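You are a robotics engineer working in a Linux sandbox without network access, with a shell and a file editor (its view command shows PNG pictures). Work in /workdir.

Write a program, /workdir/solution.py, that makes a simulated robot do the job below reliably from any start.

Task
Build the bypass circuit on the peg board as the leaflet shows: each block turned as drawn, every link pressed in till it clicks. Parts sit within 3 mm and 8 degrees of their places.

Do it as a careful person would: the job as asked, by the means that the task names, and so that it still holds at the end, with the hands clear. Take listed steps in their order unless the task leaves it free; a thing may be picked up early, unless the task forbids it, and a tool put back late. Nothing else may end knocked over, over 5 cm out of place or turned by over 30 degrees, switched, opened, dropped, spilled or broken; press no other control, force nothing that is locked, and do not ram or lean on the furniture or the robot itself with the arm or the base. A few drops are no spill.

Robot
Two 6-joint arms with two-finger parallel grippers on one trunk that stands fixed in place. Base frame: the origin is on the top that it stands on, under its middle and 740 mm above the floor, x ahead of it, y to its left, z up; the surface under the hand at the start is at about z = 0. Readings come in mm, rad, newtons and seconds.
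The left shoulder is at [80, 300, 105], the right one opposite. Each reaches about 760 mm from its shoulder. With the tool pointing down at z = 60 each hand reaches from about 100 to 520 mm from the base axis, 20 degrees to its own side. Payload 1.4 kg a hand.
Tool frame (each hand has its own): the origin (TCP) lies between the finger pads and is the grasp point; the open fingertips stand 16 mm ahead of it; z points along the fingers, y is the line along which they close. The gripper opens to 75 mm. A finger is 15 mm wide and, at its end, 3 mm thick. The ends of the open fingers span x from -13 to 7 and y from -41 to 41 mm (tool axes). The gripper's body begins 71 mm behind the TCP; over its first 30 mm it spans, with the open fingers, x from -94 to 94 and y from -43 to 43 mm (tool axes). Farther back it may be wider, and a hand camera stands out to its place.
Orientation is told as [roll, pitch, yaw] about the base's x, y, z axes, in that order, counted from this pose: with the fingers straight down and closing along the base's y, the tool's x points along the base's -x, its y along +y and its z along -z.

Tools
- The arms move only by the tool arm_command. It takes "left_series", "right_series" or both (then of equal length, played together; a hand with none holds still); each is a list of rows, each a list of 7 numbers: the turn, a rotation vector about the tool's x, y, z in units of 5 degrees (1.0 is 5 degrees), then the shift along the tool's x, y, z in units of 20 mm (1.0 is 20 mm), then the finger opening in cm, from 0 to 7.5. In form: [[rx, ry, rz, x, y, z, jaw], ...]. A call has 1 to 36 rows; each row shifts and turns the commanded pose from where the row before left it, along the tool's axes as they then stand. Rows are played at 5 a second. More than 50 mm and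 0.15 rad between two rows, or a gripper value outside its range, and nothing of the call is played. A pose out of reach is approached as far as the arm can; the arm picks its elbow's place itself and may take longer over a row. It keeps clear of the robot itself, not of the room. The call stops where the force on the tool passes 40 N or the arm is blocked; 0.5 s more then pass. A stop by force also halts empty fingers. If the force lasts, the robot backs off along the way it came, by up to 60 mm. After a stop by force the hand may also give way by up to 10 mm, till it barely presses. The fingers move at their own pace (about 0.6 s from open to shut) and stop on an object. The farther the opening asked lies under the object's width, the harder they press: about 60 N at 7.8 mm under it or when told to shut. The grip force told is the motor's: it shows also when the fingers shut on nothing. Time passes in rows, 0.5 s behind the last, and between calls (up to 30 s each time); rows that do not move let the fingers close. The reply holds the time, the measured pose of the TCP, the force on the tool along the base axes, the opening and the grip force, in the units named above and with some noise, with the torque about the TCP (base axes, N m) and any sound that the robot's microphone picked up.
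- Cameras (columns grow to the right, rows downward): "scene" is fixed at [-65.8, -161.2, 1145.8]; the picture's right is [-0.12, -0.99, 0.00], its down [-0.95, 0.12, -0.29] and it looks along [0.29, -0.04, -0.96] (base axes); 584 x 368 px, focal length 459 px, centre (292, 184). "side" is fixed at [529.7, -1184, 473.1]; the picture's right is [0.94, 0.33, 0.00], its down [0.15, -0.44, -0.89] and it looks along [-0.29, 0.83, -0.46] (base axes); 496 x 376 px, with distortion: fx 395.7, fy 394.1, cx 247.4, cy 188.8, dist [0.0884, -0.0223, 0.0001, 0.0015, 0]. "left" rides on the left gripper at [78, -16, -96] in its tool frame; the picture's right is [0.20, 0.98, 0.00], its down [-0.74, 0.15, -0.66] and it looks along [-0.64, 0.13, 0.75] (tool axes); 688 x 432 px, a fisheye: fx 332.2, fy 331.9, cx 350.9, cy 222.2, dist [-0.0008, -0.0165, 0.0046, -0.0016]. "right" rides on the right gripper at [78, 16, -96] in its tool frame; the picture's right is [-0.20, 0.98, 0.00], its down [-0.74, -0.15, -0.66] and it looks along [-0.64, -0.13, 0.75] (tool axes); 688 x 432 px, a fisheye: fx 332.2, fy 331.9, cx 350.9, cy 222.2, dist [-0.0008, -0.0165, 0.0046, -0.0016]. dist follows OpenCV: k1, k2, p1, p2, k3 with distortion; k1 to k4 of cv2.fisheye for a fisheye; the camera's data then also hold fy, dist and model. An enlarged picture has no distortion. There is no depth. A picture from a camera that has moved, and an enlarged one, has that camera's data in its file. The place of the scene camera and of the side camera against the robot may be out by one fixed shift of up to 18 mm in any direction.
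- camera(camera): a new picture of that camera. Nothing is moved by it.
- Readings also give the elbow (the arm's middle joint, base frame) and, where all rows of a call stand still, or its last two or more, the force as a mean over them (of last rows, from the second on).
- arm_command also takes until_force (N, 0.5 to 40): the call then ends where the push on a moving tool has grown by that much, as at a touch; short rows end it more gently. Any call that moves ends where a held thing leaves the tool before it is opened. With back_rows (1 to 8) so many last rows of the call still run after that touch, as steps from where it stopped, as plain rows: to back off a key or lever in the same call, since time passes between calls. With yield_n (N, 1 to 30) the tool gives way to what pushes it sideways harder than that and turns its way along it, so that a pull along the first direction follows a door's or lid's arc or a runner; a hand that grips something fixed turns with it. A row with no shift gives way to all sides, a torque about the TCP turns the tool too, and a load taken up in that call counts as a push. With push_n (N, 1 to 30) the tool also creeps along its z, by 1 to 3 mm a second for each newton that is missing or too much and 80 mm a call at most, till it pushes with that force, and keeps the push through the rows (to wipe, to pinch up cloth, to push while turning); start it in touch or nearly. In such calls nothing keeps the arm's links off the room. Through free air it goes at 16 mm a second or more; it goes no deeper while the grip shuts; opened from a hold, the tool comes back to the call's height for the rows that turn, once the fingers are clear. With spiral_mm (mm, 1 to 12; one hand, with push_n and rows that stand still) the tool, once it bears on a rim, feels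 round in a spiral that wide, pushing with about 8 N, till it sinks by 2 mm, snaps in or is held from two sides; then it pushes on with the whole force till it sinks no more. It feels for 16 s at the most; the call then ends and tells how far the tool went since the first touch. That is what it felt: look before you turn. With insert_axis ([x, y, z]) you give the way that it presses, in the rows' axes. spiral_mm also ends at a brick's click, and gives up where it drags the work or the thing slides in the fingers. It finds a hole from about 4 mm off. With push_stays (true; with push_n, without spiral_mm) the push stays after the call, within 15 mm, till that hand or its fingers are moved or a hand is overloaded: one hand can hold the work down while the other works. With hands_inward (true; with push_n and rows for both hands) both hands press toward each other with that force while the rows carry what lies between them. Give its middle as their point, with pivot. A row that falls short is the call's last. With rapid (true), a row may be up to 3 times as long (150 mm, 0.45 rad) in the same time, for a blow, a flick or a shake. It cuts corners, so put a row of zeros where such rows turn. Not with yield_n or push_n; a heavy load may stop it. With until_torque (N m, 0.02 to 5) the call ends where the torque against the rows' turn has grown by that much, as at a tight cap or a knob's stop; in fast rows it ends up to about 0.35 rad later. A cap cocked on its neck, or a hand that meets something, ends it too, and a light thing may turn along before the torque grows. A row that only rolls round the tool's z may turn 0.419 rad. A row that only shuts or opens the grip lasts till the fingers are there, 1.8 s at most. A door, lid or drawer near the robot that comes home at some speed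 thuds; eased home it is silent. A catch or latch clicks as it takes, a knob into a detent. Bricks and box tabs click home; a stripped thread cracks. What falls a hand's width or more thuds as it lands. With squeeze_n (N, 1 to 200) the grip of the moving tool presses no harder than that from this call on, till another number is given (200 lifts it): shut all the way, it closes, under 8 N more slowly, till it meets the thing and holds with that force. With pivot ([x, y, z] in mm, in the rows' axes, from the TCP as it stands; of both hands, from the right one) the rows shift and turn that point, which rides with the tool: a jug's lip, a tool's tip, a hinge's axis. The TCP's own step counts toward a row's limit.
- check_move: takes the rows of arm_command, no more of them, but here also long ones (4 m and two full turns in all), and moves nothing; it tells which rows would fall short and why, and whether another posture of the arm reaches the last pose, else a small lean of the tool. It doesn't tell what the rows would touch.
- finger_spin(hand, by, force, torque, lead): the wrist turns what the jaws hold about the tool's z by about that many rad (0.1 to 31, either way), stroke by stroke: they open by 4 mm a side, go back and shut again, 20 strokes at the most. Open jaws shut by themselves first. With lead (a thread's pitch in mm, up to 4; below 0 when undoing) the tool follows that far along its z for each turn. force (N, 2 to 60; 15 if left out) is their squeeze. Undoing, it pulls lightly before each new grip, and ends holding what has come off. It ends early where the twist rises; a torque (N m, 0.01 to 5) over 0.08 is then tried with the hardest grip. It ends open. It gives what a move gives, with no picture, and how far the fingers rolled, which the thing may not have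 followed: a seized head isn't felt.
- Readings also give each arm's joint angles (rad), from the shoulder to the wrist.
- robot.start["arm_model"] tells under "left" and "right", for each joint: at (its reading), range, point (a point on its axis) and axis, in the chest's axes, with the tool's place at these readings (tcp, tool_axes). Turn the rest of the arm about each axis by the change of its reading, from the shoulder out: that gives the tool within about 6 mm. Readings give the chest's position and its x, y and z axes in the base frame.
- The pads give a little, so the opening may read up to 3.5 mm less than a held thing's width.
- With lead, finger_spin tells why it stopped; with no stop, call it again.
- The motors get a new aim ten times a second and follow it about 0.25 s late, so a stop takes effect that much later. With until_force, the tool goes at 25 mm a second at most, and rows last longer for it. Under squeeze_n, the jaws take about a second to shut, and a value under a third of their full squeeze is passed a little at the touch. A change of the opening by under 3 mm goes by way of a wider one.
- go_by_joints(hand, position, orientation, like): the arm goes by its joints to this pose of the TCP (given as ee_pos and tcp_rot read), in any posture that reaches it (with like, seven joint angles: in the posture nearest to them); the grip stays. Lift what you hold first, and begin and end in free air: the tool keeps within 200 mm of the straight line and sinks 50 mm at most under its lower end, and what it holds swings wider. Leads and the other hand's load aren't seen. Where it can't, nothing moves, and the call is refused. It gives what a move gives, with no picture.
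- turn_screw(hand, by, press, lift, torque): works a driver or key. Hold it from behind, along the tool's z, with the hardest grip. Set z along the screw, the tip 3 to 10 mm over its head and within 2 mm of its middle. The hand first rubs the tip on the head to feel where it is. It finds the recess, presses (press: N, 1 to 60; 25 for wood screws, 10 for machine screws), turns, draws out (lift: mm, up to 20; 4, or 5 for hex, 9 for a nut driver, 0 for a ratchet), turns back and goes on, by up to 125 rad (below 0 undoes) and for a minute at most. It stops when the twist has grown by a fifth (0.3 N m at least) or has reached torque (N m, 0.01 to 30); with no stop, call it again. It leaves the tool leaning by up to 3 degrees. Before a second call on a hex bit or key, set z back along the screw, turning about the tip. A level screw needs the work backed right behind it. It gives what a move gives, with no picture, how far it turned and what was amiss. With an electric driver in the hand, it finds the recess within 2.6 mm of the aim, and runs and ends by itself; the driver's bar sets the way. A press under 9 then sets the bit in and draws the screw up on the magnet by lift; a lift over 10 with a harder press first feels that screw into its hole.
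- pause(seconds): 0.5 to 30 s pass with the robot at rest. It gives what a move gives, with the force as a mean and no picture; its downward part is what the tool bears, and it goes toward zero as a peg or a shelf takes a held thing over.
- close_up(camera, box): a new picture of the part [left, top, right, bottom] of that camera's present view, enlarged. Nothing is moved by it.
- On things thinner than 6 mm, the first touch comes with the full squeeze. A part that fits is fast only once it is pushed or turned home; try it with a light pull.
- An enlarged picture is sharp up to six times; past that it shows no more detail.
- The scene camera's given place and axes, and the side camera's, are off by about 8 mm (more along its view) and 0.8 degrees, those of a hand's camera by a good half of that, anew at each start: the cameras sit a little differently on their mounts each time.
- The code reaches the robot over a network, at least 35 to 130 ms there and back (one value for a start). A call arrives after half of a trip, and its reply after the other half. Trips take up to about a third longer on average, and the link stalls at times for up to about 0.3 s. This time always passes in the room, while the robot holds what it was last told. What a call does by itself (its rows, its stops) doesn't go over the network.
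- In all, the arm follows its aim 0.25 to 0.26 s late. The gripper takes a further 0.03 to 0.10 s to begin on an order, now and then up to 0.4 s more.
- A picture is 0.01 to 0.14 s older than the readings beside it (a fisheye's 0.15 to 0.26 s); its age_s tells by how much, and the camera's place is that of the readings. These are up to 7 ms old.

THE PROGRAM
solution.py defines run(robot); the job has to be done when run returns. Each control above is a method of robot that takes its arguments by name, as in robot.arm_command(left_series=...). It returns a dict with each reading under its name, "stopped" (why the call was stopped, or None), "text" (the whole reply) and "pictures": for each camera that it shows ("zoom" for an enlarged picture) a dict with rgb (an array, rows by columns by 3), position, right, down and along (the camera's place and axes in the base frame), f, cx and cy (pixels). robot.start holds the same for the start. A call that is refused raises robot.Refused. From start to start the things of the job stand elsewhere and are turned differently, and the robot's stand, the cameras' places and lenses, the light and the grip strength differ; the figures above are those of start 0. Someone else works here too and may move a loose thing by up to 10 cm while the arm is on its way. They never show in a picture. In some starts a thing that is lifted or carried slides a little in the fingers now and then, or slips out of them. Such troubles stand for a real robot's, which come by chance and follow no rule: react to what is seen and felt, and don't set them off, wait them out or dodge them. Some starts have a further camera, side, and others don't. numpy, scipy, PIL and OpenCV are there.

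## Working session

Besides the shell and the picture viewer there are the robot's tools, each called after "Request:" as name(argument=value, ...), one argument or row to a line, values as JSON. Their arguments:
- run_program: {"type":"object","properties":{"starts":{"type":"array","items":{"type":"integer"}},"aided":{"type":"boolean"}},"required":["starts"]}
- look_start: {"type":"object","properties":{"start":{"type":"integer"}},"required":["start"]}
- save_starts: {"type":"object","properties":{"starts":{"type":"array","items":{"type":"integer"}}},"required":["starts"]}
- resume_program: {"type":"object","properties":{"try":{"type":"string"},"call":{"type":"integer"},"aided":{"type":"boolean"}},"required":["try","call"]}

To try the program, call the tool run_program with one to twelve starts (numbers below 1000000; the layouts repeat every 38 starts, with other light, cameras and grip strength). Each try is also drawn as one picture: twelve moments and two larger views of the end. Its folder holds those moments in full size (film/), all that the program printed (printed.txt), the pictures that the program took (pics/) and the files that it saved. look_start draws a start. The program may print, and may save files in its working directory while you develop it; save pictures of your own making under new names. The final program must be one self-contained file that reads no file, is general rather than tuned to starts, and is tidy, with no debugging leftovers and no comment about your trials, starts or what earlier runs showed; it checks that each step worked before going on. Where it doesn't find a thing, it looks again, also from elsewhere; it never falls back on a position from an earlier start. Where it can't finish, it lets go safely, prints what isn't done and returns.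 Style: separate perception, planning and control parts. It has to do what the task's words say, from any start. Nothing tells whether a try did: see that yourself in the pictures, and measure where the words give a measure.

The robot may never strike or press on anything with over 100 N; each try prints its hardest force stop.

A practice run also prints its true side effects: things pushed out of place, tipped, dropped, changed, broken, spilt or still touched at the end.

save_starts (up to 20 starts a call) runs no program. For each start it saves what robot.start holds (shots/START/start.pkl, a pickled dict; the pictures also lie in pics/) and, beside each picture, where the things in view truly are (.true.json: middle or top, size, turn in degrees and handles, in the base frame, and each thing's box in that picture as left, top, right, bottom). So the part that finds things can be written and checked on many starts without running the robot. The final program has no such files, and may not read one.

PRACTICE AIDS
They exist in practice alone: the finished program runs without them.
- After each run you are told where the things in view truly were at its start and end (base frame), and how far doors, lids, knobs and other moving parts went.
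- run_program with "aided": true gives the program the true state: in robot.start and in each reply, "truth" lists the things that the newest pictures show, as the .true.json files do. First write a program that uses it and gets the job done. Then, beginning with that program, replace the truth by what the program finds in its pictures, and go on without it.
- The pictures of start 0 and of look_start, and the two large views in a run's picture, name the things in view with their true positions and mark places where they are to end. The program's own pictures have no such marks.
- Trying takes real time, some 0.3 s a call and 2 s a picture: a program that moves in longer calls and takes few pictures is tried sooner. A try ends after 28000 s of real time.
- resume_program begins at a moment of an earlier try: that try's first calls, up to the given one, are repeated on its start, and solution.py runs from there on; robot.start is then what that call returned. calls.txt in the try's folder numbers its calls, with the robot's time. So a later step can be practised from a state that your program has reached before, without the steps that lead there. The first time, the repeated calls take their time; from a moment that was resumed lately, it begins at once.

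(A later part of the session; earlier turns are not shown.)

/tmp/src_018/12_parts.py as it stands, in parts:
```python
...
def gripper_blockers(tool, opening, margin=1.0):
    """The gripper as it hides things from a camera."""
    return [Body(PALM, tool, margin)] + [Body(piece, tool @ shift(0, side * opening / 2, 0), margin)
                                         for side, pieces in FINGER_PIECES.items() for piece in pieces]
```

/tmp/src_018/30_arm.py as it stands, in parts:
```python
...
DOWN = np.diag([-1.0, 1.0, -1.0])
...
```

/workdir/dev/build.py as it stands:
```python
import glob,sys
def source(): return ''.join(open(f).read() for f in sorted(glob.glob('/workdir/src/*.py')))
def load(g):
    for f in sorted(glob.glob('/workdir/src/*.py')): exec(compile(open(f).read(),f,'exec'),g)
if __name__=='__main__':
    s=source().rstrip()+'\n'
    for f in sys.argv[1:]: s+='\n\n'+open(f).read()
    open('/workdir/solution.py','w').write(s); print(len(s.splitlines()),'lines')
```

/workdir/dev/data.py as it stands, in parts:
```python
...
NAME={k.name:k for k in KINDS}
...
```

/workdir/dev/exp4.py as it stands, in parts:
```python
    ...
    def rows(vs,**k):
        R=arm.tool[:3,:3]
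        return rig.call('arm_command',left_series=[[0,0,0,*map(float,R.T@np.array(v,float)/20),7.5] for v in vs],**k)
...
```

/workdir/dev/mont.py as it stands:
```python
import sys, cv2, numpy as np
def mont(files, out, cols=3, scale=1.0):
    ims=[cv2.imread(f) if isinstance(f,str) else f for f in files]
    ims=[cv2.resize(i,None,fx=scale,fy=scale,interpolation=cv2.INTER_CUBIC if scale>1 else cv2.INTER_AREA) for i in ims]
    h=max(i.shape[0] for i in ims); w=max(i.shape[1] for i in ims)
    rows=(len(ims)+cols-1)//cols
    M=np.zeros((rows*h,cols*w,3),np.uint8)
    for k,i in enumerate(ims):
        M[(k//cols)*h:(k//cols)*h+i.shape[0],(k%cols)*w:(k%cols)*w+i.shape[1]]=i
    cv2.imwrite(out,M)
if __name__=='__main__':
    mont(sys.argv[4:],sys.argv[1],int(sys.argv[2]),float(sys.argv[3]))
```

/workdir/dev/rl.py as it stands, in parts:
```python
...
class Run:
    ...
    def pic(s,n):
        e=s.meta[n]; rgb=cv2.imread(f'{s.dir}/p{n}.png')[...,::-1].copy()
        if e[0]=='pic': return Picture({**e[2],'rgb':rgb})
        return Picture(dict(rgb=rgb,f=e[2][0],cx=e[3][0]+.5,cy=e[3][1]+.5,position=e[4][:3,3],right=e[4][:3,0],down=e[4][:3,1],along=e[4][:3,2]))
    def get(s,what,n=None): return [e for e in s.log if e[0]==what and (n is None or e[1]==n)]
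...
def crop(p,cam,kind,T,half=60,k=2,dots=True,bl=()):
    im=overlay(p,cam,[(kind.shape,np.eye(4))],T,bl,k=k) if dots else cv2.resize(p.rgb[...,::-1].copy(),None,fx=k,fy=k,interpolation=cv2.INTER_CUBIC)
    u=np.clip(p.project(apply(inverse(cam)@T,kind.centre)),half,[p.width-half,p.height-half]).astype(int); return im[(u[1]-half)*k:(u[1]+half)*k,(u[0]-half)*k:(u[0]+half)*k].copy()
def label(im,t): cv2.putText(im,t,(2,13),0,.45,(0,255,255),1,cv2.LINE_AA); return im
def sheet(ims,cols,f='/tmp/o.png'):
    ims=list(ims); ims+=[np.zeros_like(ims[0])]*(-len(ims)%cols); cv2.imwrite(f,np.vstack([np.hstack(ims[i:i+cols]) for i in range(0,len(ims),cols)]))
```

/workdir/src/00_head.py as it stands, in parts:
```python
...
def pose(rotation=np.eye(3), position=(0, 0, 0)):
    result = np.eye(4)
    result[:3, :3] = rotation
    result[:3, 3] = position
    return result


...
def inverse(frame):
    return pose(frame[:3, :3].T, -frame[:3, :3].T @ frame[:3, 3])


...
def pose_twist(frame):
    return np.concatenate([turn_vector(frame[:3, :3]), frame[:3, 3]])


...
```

```bash
cd /workdir/src; cat 68_handler.py 70_job.py; cat ../dev/trace.py ../dev/rl.py
```

```text
# ======================================================================
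# Control: picking, passing on and seating
# ======================================================================

class Handler(Scout):
    """The moves of the hands on the parts."""

    def pick(self, arm, plan):
        """Take a part from the hover posture above it."""
        part, target = plan.part, plan.part.pose @ plan.grasp.entry
        part.misses.append(target)
        arm.jaw = min(75.0, plan.grasp.span + 2 * plan.care.gap)
        arm.approach(target, target[:3, 2], (24, 12, 5, 1.5, 0))
        arm.grip(part, plan.grasp)
        part.misses.pop()
        self.layout.loose.remove(part)
        arm.line(backed(target, HOVER), 8.0)

    def set_down(self, arm, place):
        part = arm.part
        self.see_load(arm, arm.picture())
        target = place @ arm.grasp.pose
        for height in (20, 10, 4, 0.5):
            if arm.advance(target, DOWNWARD, height):
                break
        part.pose, part.doubt, part.misses = place, 2.0, []
        self.layout.loose.append(part)
        arm.release(8.0)
        arm.line(lifted(target, HOVER), 8.0)

    def let_go(self, arm):
        """Lower the held part onto whatever is under it, and leave it there."""
        start, corners = arm.tool, apply(arm.load[0].pose, arm.part.kind.bounds.corners)
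        with contextlib.suppress(Trouble):
            arm.line(lifted(start, -corners[:, 2].min()), 4.0, force=TOUCH)
        arm.release(8.0)
        arm.line(start, 8.0)

    def hand_over(self, giver, delivery):
        """Pass the held part to the other hand, in which it is upright when that points down."""
        taker, part, taken = self.arms[-giver.side], giver.part, delivery.taken
        self.travel(giver, giver.posture.joints_for(delivery.target @ giver.grasp.pose, 0.0))
        self.see_load(giver, giver.picture())
        place = giver.load[0].pose
        taker.jaw = taken.width + 2 * MEETING_GAP
        self.travel(taker, taker.posture.joints_for(backed(place @ taken.pose, MEETING_RUN), 0.0))
        fingers = [body for arm in (giver, taker) for body in gripper_blockers(arm.tool, arm.opening, 0.5)]
        fit = find_pose([(part.kind.shape, np.eye(4))], (taker.picture(), taker.camera), place, spread(2, 2, 6, 6),
                        twist_grid(0, 0, 0, (12, 2), (12, 2), (12, 3)), 3, fingers, best=4)
        target = (fit.pose if fit.support > 0.55 else place) @ taken.pose
        taker.approach(target, target[:3, 2], (25, 12, 5, 1.5, 0))
        taker.grip(part, taken)
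        part.pose = shift(*place[:2, 3], 0)
        giver.release(MEETING_GAP)
        giver.line(backed(giver.tool, MEETING_RUN), 8.0)

    def sight(self, arm, in_board):
        """The tool's pose that seats the held part, as the hand's camera sees the part and the board."""
        target = planned = self.layout.board @ in_board @ arm.grasp.pose
        for _ in range(3):
            arm.approach(target, DOWNWARD, (26, 19))
            picture, former = arm.picture(), target
            self.see_load(arm, picture)
            board = self.see_board(arm, picture)
            target = (self.layout.board if board is None else board) @ in_board @ arm.grasp.pose
            if pose_gap(planned, target)[1] > 10 * DEG:
                raise Trouble(f"the {arm.part.kind.name} swung in the {arm.name} hand")
            distance, angle = pose_gap(former, target)
            if distance < 4 and angle < 4 * DEG:
                break
            arm.line(lifted(target, 32), 6.0)
        return target

    @staticmethod
    def line_up(arm, target):
        """Creep down till the held part is just above its peg or its holes, and true to them."""
        ends = apply(inverse(arm.grasp.pose), [(side * arm.part.kind.size[0] / 2, 0, 0) for side in (-1, 1)])
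        for height in (15.5, 13.0, 11.3, 10.2, 9.4, 8.8):
            arm.approach(target, DOWNWARD, [height])
            errors = apply(arm.tool, ends) - apply(target, ends)
            if errors[:, 2].mean() < 9 or errors[:, 2].mean() < 12 and np.abs(errors[:, :2]).max() < 0.6:
                return

    def push_home(self, arm, target):
        """Push the held part down; tells whether a block reached the board, or a link clicked."""
        clicks, is_link = self.rig.clicks, arm.part.kind.is_link
        for force in (14.0, 22.0, 28.0) if is_link else (12.0,):
            arm.line(lifted(target, -0.6 * force), 2.0, force=force)
            height = arm.tool[2, 3] - target[2, 3]
            if self.rig.clicks > clicks or height > PIN_LENGTH:
                break
        return self.rig.clicks > clicks if is_link else height < 2.5

    def seat(self, arm, slot, in_board):
        """Put the held part into its slot; tells whether it went in."""
        for _ in range(3):
            target = self.sight(arm, in_board)
            self.line_up(arm, target)
            if seated := self.push_home(arm, target):
                self.layout.filled.append(slot)
                arm.release(6.5)
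            arm.line(lifted(target, HOVER), 7.0)
            if seated:
                return True
        return False

    def steady(self):
        """After a trouble, see what the hands hold and back them off; gives the parts that fell, where they were."""
        fallen = []
        for arm in sorted(self.arms.values(), key=lambda arm: arm.part is not None):
            arm.set_jaw(arm.jaw)
            if arm.part and arm.opening < 2:
                fallen.append(replace(arm.part, pose=arm.load[0].pose))
                arm.part = None
            if arm.part:
                arm.grasp = replace(arm.grasp, width=arm.opening)
            elif arm.jaw == 0:
                arm.release(6.0)
            if arm.posture.clearance(self.room(arm), arm.joints, 5.0) < 5:
                with contextlib.suppress(Trouble):
                    arm.line(backed(arm.tool, 28), 7.0)
        return fallen


# ======================================================================
# Control: the job
# ======================================================================

MOST_ATTEMPTS = 10        # on one part
MOST_SETBACKS = 25        # between two seated parts


class Job(Handler):
    """Fetches the parts one by one and seats them, step by step as the leaflet has it."""

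    def __init__(self, rig):
        super().__init__(rig)
        self.chores = collections.deque()   # looks to take as soon as the hands are free

    def open_slots(self):
        """The open slots of the first step that has any."""
        slots = [slot for slot in SLOTS if slot not in self.layout.filled]
        return [slot for slot in slots if slot.step == slots[0].step]

    def planner(self, part, slots, care):
        return Planner(self.layout, part, slots, {side: arm.joints for side, arm in self.arms.items()}, care)

    def choose(self, parts):
        """The best plan for one of the parts, or None."""
        def cost(plan):
            return plan.cost + plan.part.attempts + max(0.0, 130 - plan.part.score) / 10

        for care, direct_only in itertools.product(CARES, (True, False)):
            plans = filter(None, (self.planner(part, self.open_slots(), care).plan(direct_only) for part in parts))
            if plan := min(plans if direct_only else itertools.islice(plans, 2), key=cost, default=None):
                return plan
        return None

    def candidates(self):
        """The loose parts that lie in the way of the open slots, or else those that belong into them."""
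        slots, parts = self.open_slots(), [part for part in self.layout.loose if part.attempts < MOST_ATTEMPTS]
        room = Room([Body(slot.kind.berth, self.layout.board @ slot.pose) for slot in slots])
        in_the_way = [part for part in parts if room.clearance([part.body], 0.0) < 0]
        return sorted(in_the_way or [part for part in parts if any(slot.kind is part.kind for slot in slots)],
                      key=lambda part: (part.attempts, -part.score))

    def lose(self, part):
        """Forget a part that isn't where it should be, and look for it round there."""
        self.layout.forget(part)
        self.chores.append(functools.partial(self.inspect, part.centre, part.kind))

    def fetch(self, parts):
        """Pick up one of the parts, after a close look at it."""
        plan = self.choose(parts)
        if plan is None:
            parts[0].attempts += 4
            self.chores.append(functools.partial(self.inspect, parts[0].centre, parts[0].kind))
            raise Trouble(f"there is no way to take the {parts[0].kind.name}")
        part = plan.part
        part.attempts += 1
        for looks_left in (2, 1, 0):
            arm = self.arms[plan.side]
            self.park(self.arms[-arm.side])
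            arm.jaw = looking_width(plan.grasp)
            self.travel(arm, plan.hover)
            if part not in self.see_parts(arm, arm.picture(), part.centre, 100):
                self.lose(part)
                raise Trouble(f"the {part.kind.name} isn't where it was")
            plan = self.choose([part])
            if plan is None:
                break
            distance, angle = pose_gap(arm.tool, forward(plan.side, plan.hover))
            in_place = distance < 15 and angle < 10 * DEG
            if plan.side == arm.side and (in_place or not looks_left):
                if not in_place:
                    self.travel(arm, plan.hover)
                self.pick(arm, plan)
                return
        raise Trouble(f"no grasp was found on the {part.kind.name}")

    def deliver(self, arm):
        """Bring the held part into a slot, onto the table or into the other hand; after two failures, put it down."""
        part, other = arm.part, self.arms[-arm.side]
        arm.deliveries += 1
        if arm.deliveries > 4:
            self.lose(replace(part, pose=arm.load[0].pose))
            self.let_go(arm)
            return
        self.park(other)
        self.see_load(arm, arm.picture())
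        hopeful = arm.deliveries <= 2
        planners = (self.planner(part, self.open_slots() * hopeful, care) for care in CARES[:2])
        delivery = next(filter(None, (planner.delivery(arm.side, arm.grasp, hopeful) for planner in planners)), None)
        if delivery is None:
            raise Trouble(f"there is no place for the {part.kind.name} as it is held")
        if delivery.taken:
            self.hand_over(arm, delivery)
            other.deliveries = 0 if part.kind.is_link else 2   # a block's print has to be seen on the table first
            return
        self.travel(arm, arm.posture.joints_for(lifted(delivery.target @ arm.grasp.pose, HOVER), 0.0))
        if delivery.slot is None:
            self.set_down(arm, delivery.target)
        elif self.seat(arm, delivery.slot, inverse(self.layout.board) @ delivery.target):
            arm.set_jaw(75)
            self.check([delivery.slot], [(arm, arm.picture())])
        else:
            self.chores.extend([self.check_all, functools.partial(self.inspect, delivery.target[:3, 3])])
            raise Trouble(f"the {delivery.slot} didn't go in")

    def check(self, slots, pictures=()):
        """Make sure that these slots hold their parts; one that doesn't is open again."""
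        for slot in self.misfits(slots, pictures) if slots else ():
            print(f"The {slot} doesn't sit right.")
            self.layout.filled.remove(slot)
            self.lose(Part(slot.kind, self.layout.board @ slot.pose, score=200.0))

    def check_all(self):
        self.check(self.layout.uncovered())

    def next_action(self, search):
        """What to do next, or None if there is nothing left to do or to try."""
        for arm in self.arms.values():
            if arm.part:
                return functools.partial(self.deliver, arm)
        if self.chores:
            return self.chores.popleft()
        if not self.open_slots():
            return None
        parts = self.candidates()
        return functools.partial(self.fetch, parts) if parts else next(search, None)

    def build(self):
        most_filled, setbacks, search = -1, 0, None
        while setbacks < MOST_SETBACKS:
            if len(self.layout.filled) > most_filled:
                most_filled, setbacks = len(self.layout.filled), 0
                search = self.search(any(slot.kind.is_link for slot in self.open_slots()))
                if most_filled in (sum(not slot.kind.is_link for slot in SLOTS), len(SLOTS)):
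                    self.chores.append(self.check_all)
            if (action := self.next_action(search)) is None:
                return
            try:
                action()
                setbacks += 0.1
            except Trouble as trouble:
                print(f"Trouble: {trouble}.")
                setbacks += 1
                for part in self.steady():
                    self.lose(part)

    def finish(self):
        """Leave the hands empty and clear, and tell how far the job got."""
        for arm in self.arms.values():
            with contextlib.suppress(Trouble):
                if arm.part:
                    self.let_go(arm)
                self.park(arm)
        undone = [str(slot) for slot in SLOTS if slot not in self.layout.filled]
        print("Not done: " + "; ".join(undone) + "." if undone else "The circuit is built.")


def run(robot):
    job = Job(Rig(robot))
    try:
        job.set_up()
        job.build()
    except Trouble as trouble:
        print(f"Giving up: {trouble}.")
    finally:
        job.finish()
cv2.setNumThreads(1)
import pickle, time, traceback, sys
np.set_printoptions(precision=1,suppress=True,linewidth=200)
OUT=open('out.txt','w'); LOG=[]; T0=time.time(); ST={'calls':0,'pics':0,'clock':0,'depth':0}
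def P(*a): print('%4d %4.0f'%(ST['calls'],ST['clock']),' '*ST['depth'],*a,file=OUT,flush=True)
def tw(T): return pose_twist(T)*[57.3,57.3,57.3,1,1,1]
def att(T): return 'up' if T[2,2]>.8 else 'down' if T[2,2]<-.8 else 'lie'
def ps(p): return f'{p.kind.name[:3]}({p.centre[0]:.0f},{p.centre[1]:.0f},{p.centre[2]:.0f} {att(p.pose)} {yaw_of(p.pose)/DEG:.0f} s{p.score:.0f})'
def hook(owner,name,before=None,after=None):
    f=owner[name] if isinstance(owner,dict) else getattr(owner,name)
    def g(*a,**k):
        if before: before(*a,**k)
        r=f(*a,**k)
        if after: after(r,*a,**k)
        return r
    owner.__setitem__(name,g) if isinstance(owner,dict) else setattr(owner,name,g)
class TimeUp(BaseException): pass
LIMIT=2400
def _call(r,rig,name,**k):
    if time.time()-T0>LIMIT and not ST.get('up'): ST['up']=1; Job.finish=lambda j:print('TIME UP',len(j.layout.filled)); raise TimeUp()
    if name=='arm_command': LOG.append(('cmd',ST['calls']+1,k,{a:b for a,b in r.items() if a not in('text','pictures')}))
    ST['calls']+=1; ST['clock']=r.get('clock',ST['clock'])
    if name in('camera','close_up'): ST['pics']+=1; ST['last']=r['pictures']
    if r.get('heard') or r.get('stopped') and not ST.get('pushing'): P('  !',(r.get('stopped') or '').replace('the force on the tool changed by as much as was asked','touch').split('; the commanded')[0][:150],r.get('heard',''),k.get('until_force'),[r[s+'_ft_force'] for s in SIDES if s+'_series' in k])
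hook(Rig,'call',after=_call)
def _pic(r,arm):
    r.n=ST['calls']; cv2.imwrite(f'p{r.n}.png',r.rgb[...,::-1]); d={k:v for k,v in ST['last'][arm.name].items() if k!='rgb'}
    LOG.append(('pic',r.n,d,arm.side,arm.camera,arm.tool,arm.opening,arm.joints,arm.rig.arms[-arm.side].joints))
hook(Arm,'picture',after=_pic)
def _scene(r,rig): r.n=ST['calls']; cv2.imwrite(f'p{r.n}.png',r.rgb[...,::-1]); LOG.append(('scene',r.n,r.focal,r.centre,r.told))
hook(Rig,'scene_picture',after=_scene)
def snap(L): return dict(state=L.calibration.state.copy(),cov=L.calibration.covariance.copy(),rack=L.rack,leaflet=L.leaflet,clutter=[b.solid.corners for b in L.clutter],loose=[(q.kind.name,q.pose,q.doubt,q.score) for q in L.loose],filled=[SLOTS.index(s) for s in L.filled],cell_doubts=L.cell_doubts.copy())
def _fb(f,L,view,robot,doubt): P(' board p%d'%view[0].n,'%.2f'%f.support,f.count,tw(inverse(L.board)@f.pose),'doubt',doubt*[57,57,57,1,1,1]); LOG.append(('board',view[0].n,view[1],f.pose,snap(L)))
hook(Layout,'fit_board',after=_fb)
def _sp0(L,view,robot,low,high,doubt): LOG.append(('before',view[0].n,view[1],low,high,snap(L),doubt)); ST['t']=time.time()
def _sp(r,L,view,robot,low,high,doubt): P(' parts p%d %.0fs'%(view[0].n,time.time()-ST['t']),*map(ps,r)); LOG.append(('parts',view[0].n,view[1],[(q.kind.name,q.pose) for q in r]))
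hook(Layout,'see_parts',_sp0,_sp)
def _fl(r,view,tool,opening,kind,held): P(' load p%d'%view[0].n,opening,'NONE' if r is None else tw(r@inverse(held))); LOG.append(('load',view[0].n,view[1],kind.name,tool@(held if r is None else r),tool@held))
hook(globals(),'fit_load',after=_fl)
hook(globals(),'fit_fingers',after=lambda f,view,tool,o:P(' fingers %.2f'%f.support,tw(inverse(tool)@f.pose)))
hook(globals(),'locate',after=lambda f,*a:P(' locate %.2f'%f.support,tw(f.pose)))
hook(globals(),'find_path',after=lambda r,po,room,a,b,w:r is None and (P(' NOPATH',w,a,b),LOG.append(('nopath',0,po.side,a,b,po.opening))))
hook(Layout,'sits',after=lambda r,L,view,robot,board,slot:(r or P(' sits',r,slot),LOG.append(('sits',view[0].n,view[1],slot.kind.name,board@slot.pose,r))))
def _ch(p,job,parts): P('plan %.0fs'%(time.time()-ST['t']),len(parts),p and ('LR'[p.side<0],ps(p.part),'axis',p.grasp.axis,'g%.1f c%.1f care%d'%(p.grasp.cost,p.cost,CARES.index(p.care))))
hook(Job,'choose',lambda *a:ST.update(t=time.time()),_ch)
hook(Arm,'grip',before=lambda arm,part,grasp:P(' grip off',tw(inverse(part.pose@grasp.entry)@arm.tool)))
hook(Job,'push_home',lambda *a:ST.update(pushing=1),lambda *a:ST.update(pushing=0))
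hook(Job,'push_home',lambda job,arm,T:P(' push from',arm.tool[:3,3]-T[:3,3],tw(inverse(T)@arm.tool)[:3]),lambda r,job,arm,T:P(' pushed',r,arm.tool[:3,3]-T[:3,3],job.rig.reply[arm.name+'_ft_force']))
hook(Job,'seat',lambda job,arm,slot,*a:P('SEAT',slot,'real %.0f'%(time.time()-T0)))
hook(Job,'set_down',lambda job,arm,T:P('SETDOWN',T[:3,3],att(T)))
hook(Job,'hand_over',lambda job,arm,d:P('HANDOVER',d.target[:3,3]))
hook(Job,'lose',lambda job,p:P('LOSE',ps(p)))
hook(Job,'inspect',lambda job,p,k=None:P('INSPECT',p))
hook(Job,'survey',lambda job:P('SURVEY'))
hook(Job,'check_all',lambda job:P('CHECKALL'))
hook(Job,'let_go',lambda job,arm:P('LETGO'))
hook(Layout,'forget',lambda L,p:P(' forget',ps(p)))
hook(Job,'look_further',lambda job,c,a:P('FURTHER',len(c)))
hook(Job,'steady',lambda job:P('RECOVER',sys.exc_info()[1],[(a.opening,a.tool[:3,3]) for a in job.arms.values()]))
hook(Job,'set_up',after=lambda r,job:P('SETUP',job.calibration.state[:3],[job.calibration.offsets(s)/DEG for s in (1,-1)],'real %.0f'%(time.time()-T0)))
_run=run
def run(robot):
    try: _run(robot)
    except TimeUp: P('TIME UP')
    except BaseException: P(traceback.format_exc()); raise
    finally: P('END real %.0f'%(time.time()-T0)); pickle.dump(LOG,open('log.pkl','wb'))
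from data import *
class Run:
    def __init__(s,name):
        s.dir=glob.glob(f'/workdir/runs/{name}*')[0]; s.log=pickle.load(open(s.dir+'/log.pkl','rb')); s.meta={e[1]:e for e in s.log if e[0] in('pic','scene')}
    def pic(s,n):
        e=s.meta[n]; rgb=cv2.imread(f'{s.dir}/p{n}.png')[...,::-1].copy()
        if e[0]=='pic': return Picture({**e[2],'rgb':rgb})
        return Picture(dict(rgb=rgb,f=e[2][0],cx=e[3][0]+.5,cy=e[3][1]+.5,position=e[4][:3,3],right=e[4][:3,0],down=e[4][:3,1],along=e[4][:3,2]))
    def get(s,what,n=None): return [e for e in s.log if e[0]==what and (n is None or e[1]==n)]
    def robot(s,n):
        e=s.meta[n]
        if e[0]=='scene': return [b for k in (1,-1) for b in arm_bodies(k,parked(k)+[0,0,0,.05,0,0],75)]
        _,_,_,side,cam,tool,op,q,q2=e; return gripper_blockers(tool,op)+arm_bodies(side,q,op)[:2]+arm_bodies(-side,q2,75)
def restore(d):
    C=Calibration(); C.state=d['state'][:len(C.state)].copy() if len(d['state'])>=len(C.state) else np.r_[d['state'],np.zeros(len(C.state)-len(d['state']))]
    if d['cov'].shape==C.covariance.shape: C.covariance=d['cov'].copy()
    L=Layout(C); L.rack=d['rack']; L.leaflet=d['leaflet']; L.clutter=[Body(Solid(c,spacing=20.),np.eye(4),5.) for c in d['clutter']]
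    L.loose=[Part(NAME[k],p,db,sc) for k,p,db,sc in d['loose']]; L.filled=[SLOTS[i] for i in d['filled']]; L.cell_doubts=d['cell_doubts'].copy() if 'cell_doubts' in d else np.where(d['seen'],3.,np.inf); return L
def ps(p): return f'{p.kind.name[:3]}({p.centre[0]:.0f},{p.centre[1]:.0f},{p.centre[2]:.0f} {att(p.pose)} {yaw_of(p.pose)/DEG:.0f} s{p.score:.0f})'
def crop(p,cam,kind,T,half=60,k=2,dots=True,bl=()):
    im=overlay(p,cam,[(kind.shape,np.eye(4))],T,bl,k=k) if dots else cv2.resize(p.rgb[...,::-1].copy(),None,fx=k,fy=k,interpolation=cv2.INTER_CUBIC)
    u=np.clip(p.project(apply(inverse(cam)@T,kind.centre)),half,[p.width-half,p.height-half]).astype(int); return im[(u[1]-half)*k:(u[1]+half)*k,(u[0]-half)*k:(u[0]+half)*k].copy()
def label(im,t): cv2.putText(im,t,(2,13),0,.45,(0,255,255),1,cv2.LINE_AA); return im
def sheet(ims,cols,f='/tmp/o.png'):
    ims=list(ims); ims+=[np.zeros_like(ims[0])]*(-len(ims)%cols); cv2.imwrite(f,np.vstack([np.hstack(ims[i:i+cols]) for i in range(0,len(ims),cols)]))
```

```bash
cd /workdir; awk '$1>=790 && $1<=1050' runs/019_start3/out.txt | cut -c1-190 | grep -v "^ *[0-9]* *[0-9]* *plan" | head -110; cat dev/pushes.py dev/env.py dev/data.py | cut -c1-220
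```

```text
 790 1288   grip off [ 0.2  0.   0.  -0.5 -0.5  0.2]
 794 1292   load p794 11.0 [-0.4  3.7 -0.2  0.5 -0.3 -3.9]
 795 1294  SETDOWN [190. 130.   0.] up
 797 1295   load p797 11.0 [ 0.5 -0.1  0.1  0.2  0.1 -0.3]
 801 1301    ! stopped in row 2 (left hand): touch  10.0 [[-0.3, 0.7, 0.1]]
 806 1306   parts p806 2s lon(189,59,6 lie 3 s210) sho(192,129,12 up -1 s177) sho(256,55,20 lie 90 s103)
 811 1313   grip off [ 0.3  0.3  0.2  0.6 -0.6  0.1]
 815 1317   load p815 11.0 [ 0.8 -1.1  0.6  0.3  0.2 -1.8]
 817 1323  SEAT short link at (72, 0) on the board real 1630
 821 1326   load p821 11.0 [-0.2  5.2  0.4 -0.2 -0.4 -2.1]
 821 1326   board p821 0.85 2091 [ 0.1  0.1  0.1 -1.2  1.3  1.3] doubt [0.  0.  0.  0.2 0.2 0.2]
 826 1330   load p826 11.0 [-0.3  0.7 -0.3  0.1 -0.  -0.2]
 826 1330   board p826 0.82 2289 [ 0.1 -0.1  0.  -0.   1.4  0.2] doubt [0.  0.  0.  0.2 0.2 0.1]
 829 1333   push from [ 0.1 -0.5 10.1] [ 0.2 -0.2  0.2]
 830 1335   pushed False [0.2 0.8 9.1] [-2.5, -0.4, 1.7]
 835 1340   load p835 11.0 [ 0.1 -4.   0.7  0.1  0.1  1.2]
 835 1340   board p835 0.84 2177 [ 0.1 -0.1 -0.1 -0.3  0.7  0.6] doubt [0.  0.  0.  0.2 0.2 0.1]
 840 1344   load p840 11.0 [-0.   3.7 -0.3 -0.1 -0.2 -1.4]
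 840 1344   board p840 0.83 2076 [ 0.  -0.  -0.1 -0.9  0.7  1.3] doubt [0.  0.  0.  0.2 0.2 0.1]
 843 1348   push from [-0.4  0.1 11. ] [ 0.2 -0.4 -0.1]
 844 1350   pushed False [-0.   1.9  8.2] [-2.6, 0.5, -0.7]
 849 1355   load p849 11.0 [-0.5  0.5 -0.2 -0.  -0.1 -0.2]
 849 1355   board p849 0.84 2176 [ 0.2 -0.1  0.1 -0.   1.5  0.5] doubt [0.  0.  0.  0.2 0.2 0.1]
 854 1360   push from [-0.4 -0.2 10.1] [ 0.  -0.3 -0.2]
 856 1364    !  snap 22.0 [[0.0, -10.7, 30.0]]
 856 1364   pushed True [-1.9  2.4 -3.9] [0.0, -10.7, 30.0]
 861 1370   board p861 0.82 2384 [ 0.3  0.1 -0.1 -0.3  1.3  1.2] doubt [0.  0.  0.  0.2 0.2 0.1]
 869 1396   parts p869 1s sho(286,-233,6 lie 137 s146)
 874 1402   grip off [ 0.6  0.2  0.5 -0.1 -2.4  1.9]
 878 1406   load p878 9.9 [ 0.5  2.6  0.4  3.1  0.4 -0.5]
 878 1406  HANDOVER [260.   0. 140.]
 882 1415   load p882 9.9 [-0.6  2.   0.   0.7 -0.1 -1.8]
 892 1435   grip off [-156.6   26.4   74.5  169.6 -179.6  162.3]
 901 1455   load p901 44.8 [ 1.6  2.8 -1.7  3.  -0.1 -2. ]
 903 1463  SETDOWN [190. 130.   0.] up
 905 1464   load p905 44.8 [-0.  -0.2 -0.1 -0.4  0.2  0.7]
 914 1477   parts p914 2s sho(189,132,12 up 122 s131) lon(188,61,5 lie 3 s104)
 919 1484   grip off [-0.1  0.1 -0.4  0.2 -0.   0.2]
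 923 1488   load p923 11.0 [-0.1  3.5  0.7  0.4 -0.2 -3.6]
 924 1492  SEAT short link at (0, 60) on the board real 1889
 928 1496   load p928 11.0 [-0.9 -7.   0.9  3.  -0.8 -3.2]
 928 1496   board p928 0.85 1240 [-0.  -0.   0.1 -0.3  1.1 -0.1] doubt [0.  0.  0.  0.2 0.2 0.1]
 933 1501   load p933 11.0 [-0.1  6.4 -0.3 -1.6  0.2  1.8]
 933 1501   board p933 0.87 1043 [-0.1  0.1 -0.1 -1.6  0.8  0.4] doubt [0.  0.  0.  0.2 0.2 0.1]
 938 1506   load p938 11.0 [ 0.2  1.5 -0.6 -0.5  0.2  0.7]
 938 1506   board p938 0.86 1258 [ 0.  -0.1  0.1 -0.6  1.  -0.3] doubt [0.  0.  0.  0.2 0.2 0.1]
 941 1508   push from [ 0.1 -0.1 10.8] [-0.1 -0.2  0.2]
 942 1510   pushed False [-0.3  0.4 10.5] [-1.6, 0.2, 1.6]
 947 1515   load p947 11.0 [-0.8 -7.7  0.9  2.6 -0.7 -2.9]
 947 1515   board p947 0.85 1295 [ 0.1 -0.  -0.1 -0.7  0.6 -0.5] doubt [0.  0.  0.  0.2 0.2 0.1]
 952 1520   load p952 11.0 [-0.4  4.9 -0.5 -0.8  0.   0.4]
 952 1520   board p952 0.87 1004 [-0.2  0.2 -0.1 -1.5  0.7  0.8] doubt [0.  0.  0.  0.2 0.2 0.1]
 957 1524   load p957 11.0 [ 0.4  3.  -0.7 -1.2  0.5  2.5]
 957 1524   board p957 0.87 1199 [ 0.1  0.  -0.  -0.9  0.6 -0. ] doubt [0.  0.  0.  0.2 0.2 0.1]
 960 1528   push from [-0.   0.  11.5] [-0.3 -0.2  0.1]
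 961 1529   pushed False [ 0.1  0.2 11. ] [-1.3, -0.2, 0.4]
 966 1534   load p966 11.0 [ 0.2 -5.2  0.4  0.9  0.1 -0.2]
 966 1534   board p966 0.85 1326 [ 0.1 -0.   0.  -0.2  1.1 -0.6] doubt [0.  0.  0.  0.2 0.2 0.1]
 971 1538   load p971 11.0 [ 0.4  4.8 -0.1 -1.   0.1  0.6]
 971 1538   board p971 0.87 1065 [-0.1  0.2 -0.1 -1.5  0.7  0.6] doubt [0.  0.  0.  0.2 0.2 0.1]
 976 1543   load p976 11.0 [-0.2 -6.8  0.7  1.8 -0.3 -1.6]
 976 1543   board p976 0.84 1309 [ 0.1 -0.  -0.  -0.2  1.  -0.2] doubt [0.  0.  0.  0.2 0.2 0.1]
 983 1550   push from [ 0.8  0.6 11.1] [-0.3  0.3 -0.3]
 984 1552   pushed False [ 0.7  2.4 11.8] [0.1, -3.6, 10.2]
 985 1554  RECOVER the short link at (0, 60) on the board didn't go in [(11.0, array([355.9, 205.8,  72.3])), (28.1, array([-109.8, -490.1,  153.6]))]
 989 1557   load p989 11.0 [ 0.5  5.9 -0.4 -1.8  0.4  2.2]
 990 1562  SETDOWN [190. 130.   0.] up
 992 1563   load p992 11.0 [ 0.5 -0.4 -0.4 -0.7  0.3  1.1]
 998 1571  CHECKALL
1001 1576   board p1001 0.82 3133 [ 0.1 -0.1 -0.   1.1 -0.3  0.6] doubt [0.  0.  0.  0.2 0.2 0.1]
1001 1576   sits None inlet block at (0, 90) on the board
1004 1581   board p1004 0.86 3096 [-0.1  0.1 -0.   0.2  0.  -0.1] doubt [0.  0.  0.  0.1 0.1 0.1]
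1004 1581  INSPECT [354.6 207.2  23. ]
1007 1584   parts p1007 1s
1010 1589   parts p1010 2s
1013 1596   parts p1013 2s lon(189,59,7 lie 4 s208) sho(194,129,12 up 0 s173) sho(256,55,19 lie 89 s106)
1018 1604   grip off [ 0.3  0.1 -0.   0.  -0.5  0.4]
1022 1608   load p1022 11.0 [ 0.8 -8.1  0.5  2.   0.8  0.4]
1024 1618  SEAT short link at (0, 60) on the board real 2085
1028 1622   load p1028 11.0 [ 0.3 10.   0.3 -1.5 -0.4 -2.5]
1028 1622   board p1028 0.87 1774 [ 0.3 -0.1 -0.1 -1.1 -0.1 -1.7] doubt [0.1 0.1 0.  0.3 0.3 0.1]
1028 1622  RECOVER the short link swung in the left hand [(11.0, array([357.1, 209.1,  69. ])), (28.1, array([-109.8, -490.1,  153.6]))]
1032 1625   load p1032 11.0 [-0.   0.2  0.4  0.2 -0.2 -0.3]
1034 1633  SEAT short link at (0, 60) on the board real 2104
1038 1636   load p1038 11.0 [-0.5  1.4  0.3 -0.  -0.3 -0.6]
1038 1636   board p1038 0.87 1180 [-0.1  0.  -0.2 -0.4  0.3  0.2] doubt [0.  0.  0.  0.2 0.2 0.1]
1042 1640   push from [-0.1 -0.1  9.3] [ 0.1 -0.3  0.4]
1043 1642   pushed False [-0.2  0.6  8.6] [-1.7, 0.2, 0.7]
1048 1646   load p1048 11.0 [ 0.5 -4.   0.7  0.1  0.3  1.4]
1048 1646   board p1048 0.86 1234 [ 0.1  0.1 -0.  -0.2  1.2 -0.1] doubt [0.  0.  0.  0.2 0.1 0.1]
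import sys,re,glob,pickle,numpy as np
np.set_printoptions(precision=1,suppress=True,linewidth=200)
num=lambda s:[float(x) for x in re.findall(r'-?\d+\.?\d*',s)]
def pushes(d):
    L=open(d+'/out.txt').read().split('\n'); log={e[1]:e for e in pickle.load(open(d+'/log.pkl','rb')) if e[0]=='cmd'}
    for i,l in enumerate(L):
        if 'SEAT' in l: slot=l.split('SEAT')[1].split('on the')[0].strip()
        if 'load p' in l: load=l.split('load')[1]
        if 'push from' in l:
            j=next((j for j in range(i,min(len(L),i+8)) if 'pushed' in L[j]),None)
            if j is None: continue
            a,b=int(l.split()[0]),int(L[j].split()[0]); v=num(l.split('push from')[1])
            s='left' if 'left_series' in log[a+1][2] else 'right'; p0=np.array(log[a][3][s+'_ee_pos'])-v[:3]
            yield dict(slot=slot,n=a,start=np.array(v),ok='True' in L[j],load=load,side=s,steps=[(np.array(log[k][3][s+'_ee_pos'])-p0,np.array(log[k][3][s+'_ft_force']),bool(log[k][3]['stopped']),log[k][3].get('heard')) 
if __name__=='__main__':
    for d in sorted(glob.glob(f'/workdir/runs/{sys.argv[1]}*')):
        P=list(pushes(d)); Lk=[p for p in P if 'link' in p['slot']]; B=[p for p in P if 'link' not in p['slot']]
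        print(d[14:],'blocks',sum(p['ok'] for p in B),'/',len(B),'links',sum(p['ok'] for p in Lk),'/',len(Lk),'pushes needed',[len(p['steps']) for p in Lk if p['ok']])
        for p in P:
            if not p['ok'] and len(sys.argv)>2: print('  ',p['n'],p['side'][0],p['slot'][:3],p['slot'].split('at')[1],p['start'][:3],*['| %s %s%s'%(a,np.round(f[2]),'S'*st) for a,f,st,h in p['steps']])
import sys,pickle,glob,json,time; sys.path.insert(0,'/workdir/dev')
import build; build.load(globals())
from mont import mont
np.set_printoptions(precision=2,suppress=True,linewidth=170)
def overlay(pic,cam,members,group,blockers=(),img=None,col=(0,0,255),k=1):
    if img is None: img=cv2.resize(np.ascontiguousarray(pic.rgb[...,::-1]),None,fx=k,fy=k,interpolation=cv2.INTER_CUBIC)
    p,t,s=visible_outline(members,blockers,group,cam); uv=pic.project(apply(inverse(cam)@group,p))
    for u in uv[pic.contains(uv)]: cv2.circle(img,tuple(int(x) for x in ((u+.5)*k-.5)*16),12,col,-1,cv2.LINE_AA,4)
    return img
def att(T): return 'up' if T[2,2]>.8 else 'down' if T[2,2]<-.8 else 'lie'
from env import *
def tiles(n):
    t=pickle.load(open(glob.glob(f'/workdir/runs/00[567]_start{n}/tiles.pkl')[0],'rb')); return [Picture(c) for c in t]
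def truth(n):
    seen={}
    for f in glob.glob(f'/workdir/shots/{n}/pics/*.true.json'):
        for t in json.load(open(f))['things']: seen[(t['name'],tuple(t['centre']))]=t
    return list(seen.values())
def start(n): return pickle.load(open(f'/workdir/shots/{n}/start.pkl','rb'))
NAME={k.name:k for k in KINDS}
def scene(n):
    import os
    f=f'/tmp/scene{n}.pkl'
    if not os.path.exists(f):
        t=pickle.load(open(glob.glob(f'/workdir/runs/00[567]_start{n}/tiles.pkl')[0],'rb')); c=t[0]; k=int(np.ceil(c['position'][2]/c['f']/1.1))
        H,W=c['rgb'].shape[:2]; out=cv2.resize(c['rgb'],None,fx=k,fy=k,interpolation=cv2.INTER_CUBIC)
        U,V=np.meshgrid((np.arange(W*k)+.5-c['cx']*k)/(c['f']*k),(np.arange(H*k)+.5-c['cy']*k)/(c['f']*k))
        for z in t[1:]:
            u=(U*z['f']+z['cx']-.5).astype('f4'); v=(V*z['f']+z['cy']-.5).astype('f4'); h,w=z['rgb'].shape[:2]; m=(u>0)&(u<w-1)&(v>0)&(v<h-1)
            out[m]=cv2.remap(z['rgb'],u,v,cv2.INTER_CUBIC)[m]
        pickle.dump({**c,'rgb':out,'f':c['f']*k,'cx':c['cx']*k,'cy':c['cy']*k},open(f,'wb'))
    return Picture(pickle.load(open(f,'rb')))
```

```bash
cd /workdir/dev; export OMP_NUM_THREADS=1; python3 build.py trace.py; cat > t.py <<'E'
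from rl import *
r=Run('019_start3')
C={e[1]:e for e in r.get('cmd')}
for n in (829,830,843,844,854,855,856,941,942,960,961,983,984):
    e=C[n]; k=e[2]; s='left' if 'left_series' in k else 'right'; rows=np.array(k[s+'_series']); R=e[3]
    print(n,len(rows),rows[:,3:6].sum(0)*20,k.get('until_force'),R['clock'],R[s+'_ee_pos'],R[s+'_ft_force'],R[s+'_torque'],R[s+'_grip_width'],(R['stopped'] or '')[:90])
ims=[]
for n in (821,826,835,928,933,938,947,1038):
    e=r.get('load',n)[0]; p=r.pic(n); ims.append(label(crop(p,e[2],NAME[e[3]],e[4],half=90,k=2,dots=False),str(n)))
sheet(ims,4)
E
python3 t.py
```

```text
2260 lines
829 1 [-0.19  0.17  1.22] 10.0 1333.4 [433.0, 146.6, 56.5] [-3.8, 2.1, 0.1] [0.03, -0.01, 0.04] 11.0 
830 10 [-3.17 -0.71 18.23] 14.0 1335.1 [432.8, 147.4, 56.4] [-2.5, -0.4, 1.7] [0.01, -0.02, -0.01] 11.0 stopped in row 6 (left hand): the force on the tool changed by as much as was asked; the c
843 1 [-0.58 -0.8   2.5 ] 10.0 1348.2 [431.7, 146.8, 58.8] [2.0, -1.1, 1.2] [0.05, -0.03, 0.04] 11.0 
844 10 [-3.97 -0.19 19.01] 14.0 1350.4 [431.9, 147.7, 56.3] [-2.6, 0.5, -0.7] [-0.02, -0.02, 0.0] 11.0 stopped in row 8 (left hand): the force on the tool changed by as much as was asked; the c
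854 1 [-0.83  0.4   0.38] 10.0 1359.5 [432.1, 146.2, 56.5] [1.6, -1.7, 0.6] [-0.01, 0.01, 0.03] 11.0 
855 10 [-3.38 -0.12 18.25] 14.0 1362.1 [432.7, 148.1, 47.9] [-0.1, -3.8, 12.6] [0.15, 0.07, -0.01] 11.0 
856 8 [-4.24 -0.45 14.12] 22.0 1364.3 [430.9, 149.1, 43.4] [0.0, -10.7, 30.0] [0.35, 0.42, 0.16] 11.0 
941 1 [-0.73 -0.26  1.68] 10.0 1508.3 [361.3, 207.4, 57.6] [1.3, -1.7, 2.2] [0.02, 0.01, 0.03] 11.0 
942 10 [-3.35 -0.33 18.97] 14.0 1510.1 [361.1, 208.4, 57.6] [-1.6, 0.2, 1.6] [0.02, -0.01, 0.07] 11.0 stopped in row 6 (left hand): the force on the tool changed by as much as was asked; the c
960 1 [-0.09 -0.27  0.9 ] 10.0 1527.5 [361.2, 206.9, 58.1] [1.0, 0.2, 1.2] [0.03, -0.04, 0.0] 11.0 
961 10 [-3.58  0.06 19.62] 14.0 1529.2 [361.5, 207.5, 57.7] [-1.3, -0.2, 0.4] [0.0, 0.0, 0.05] 11.0 stopped in row 6 (left hand): the force on the tool changed by as much as was asked; the c
983 1 [-1.38 -0.85  2.4 ] 10.0 1550.4 [362.5, 206.6, 55.4] [-0.4, -3.1, 14.0] [-0.32, -0.06, -0.01] 11.0 
984 10 [-6.44 -1.01 18.53] 14.0 1552.2 [362.5, 207.5, 56.8] [0.1, -3.6, 10.2] [-0.23, 0.0, -0.01] 11.0 stopped in row 6 (left hand): the force on the tool changed by as much as was asked; the c
```

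View /tmp/o.png

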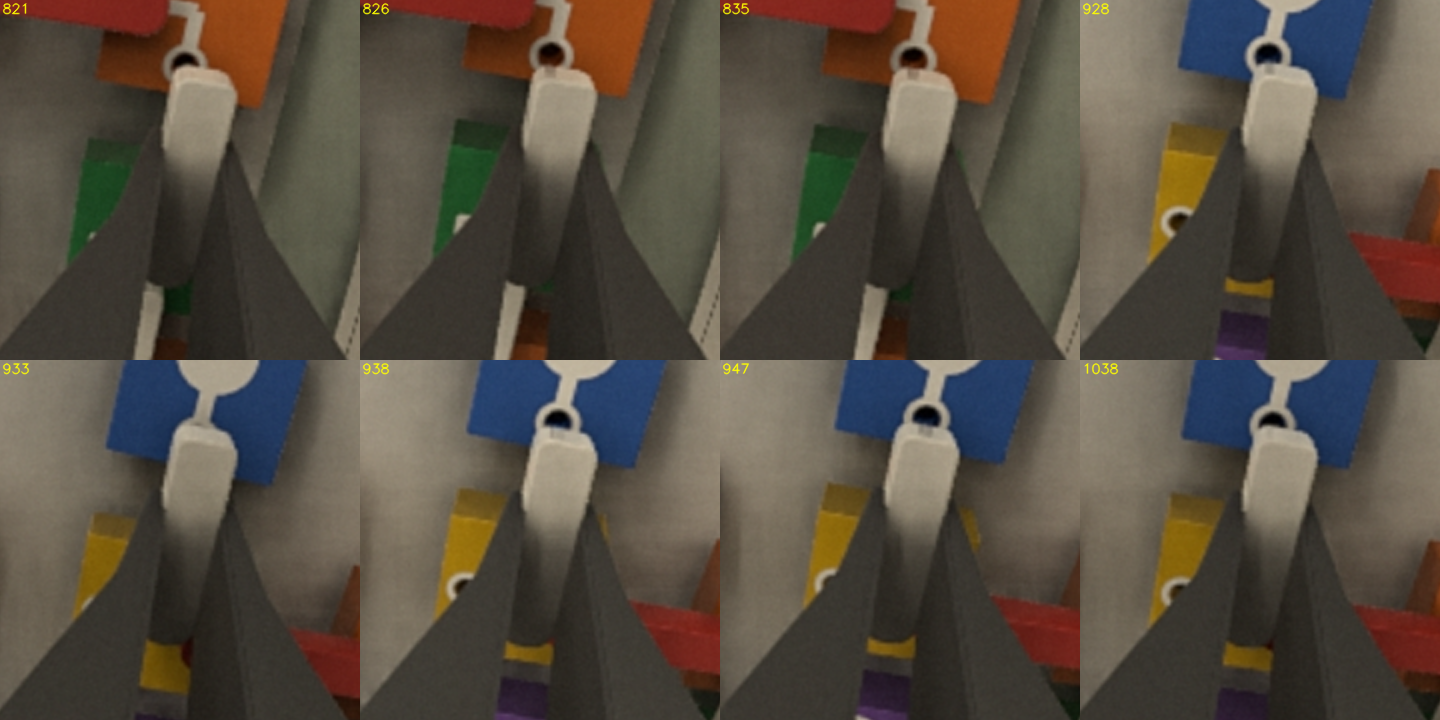

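```bash
cd /workdir/dev; export OMP_NUM_THREADS=1; cat > t.py <<'E'
from rl import *
r=Run('019_start3')
ims=[]
for n in (923,928,933,938,947):
    e=r.get('load',n)[0]; p=r.pic(n); m=r.meta[n]; bl=gripper_blockers(m[5],m[6],0.7)
    im=crop(p,e[2],NAME[e[3]],e[4],half=70,k=5,dots=True,bl=bl); ims.append(label(im[:,200:500].copy(),str(n)))
    print(n,pose_twist(inverse(m[5])@e[4]@pose(DOWN))*[57,57,57,1,1,1])
sheet(ims,5)
E
python3 t.py
```

```text
923 [  16.35    0.04 -177.62   -4.08   -0.24   23.08]
928 [  26.96   -1.36 -175.36   -3.87   -0.74   19.22]
933 [  17.17   -1.48 -176.84   -3.28   -0.5    21.32]
938 [  14.92   -1.31 -177.63   -3.2    -0.29   22.12]
947 [  26.68   -2.49 -175.29   -3.49   -0.73   18.55]
```

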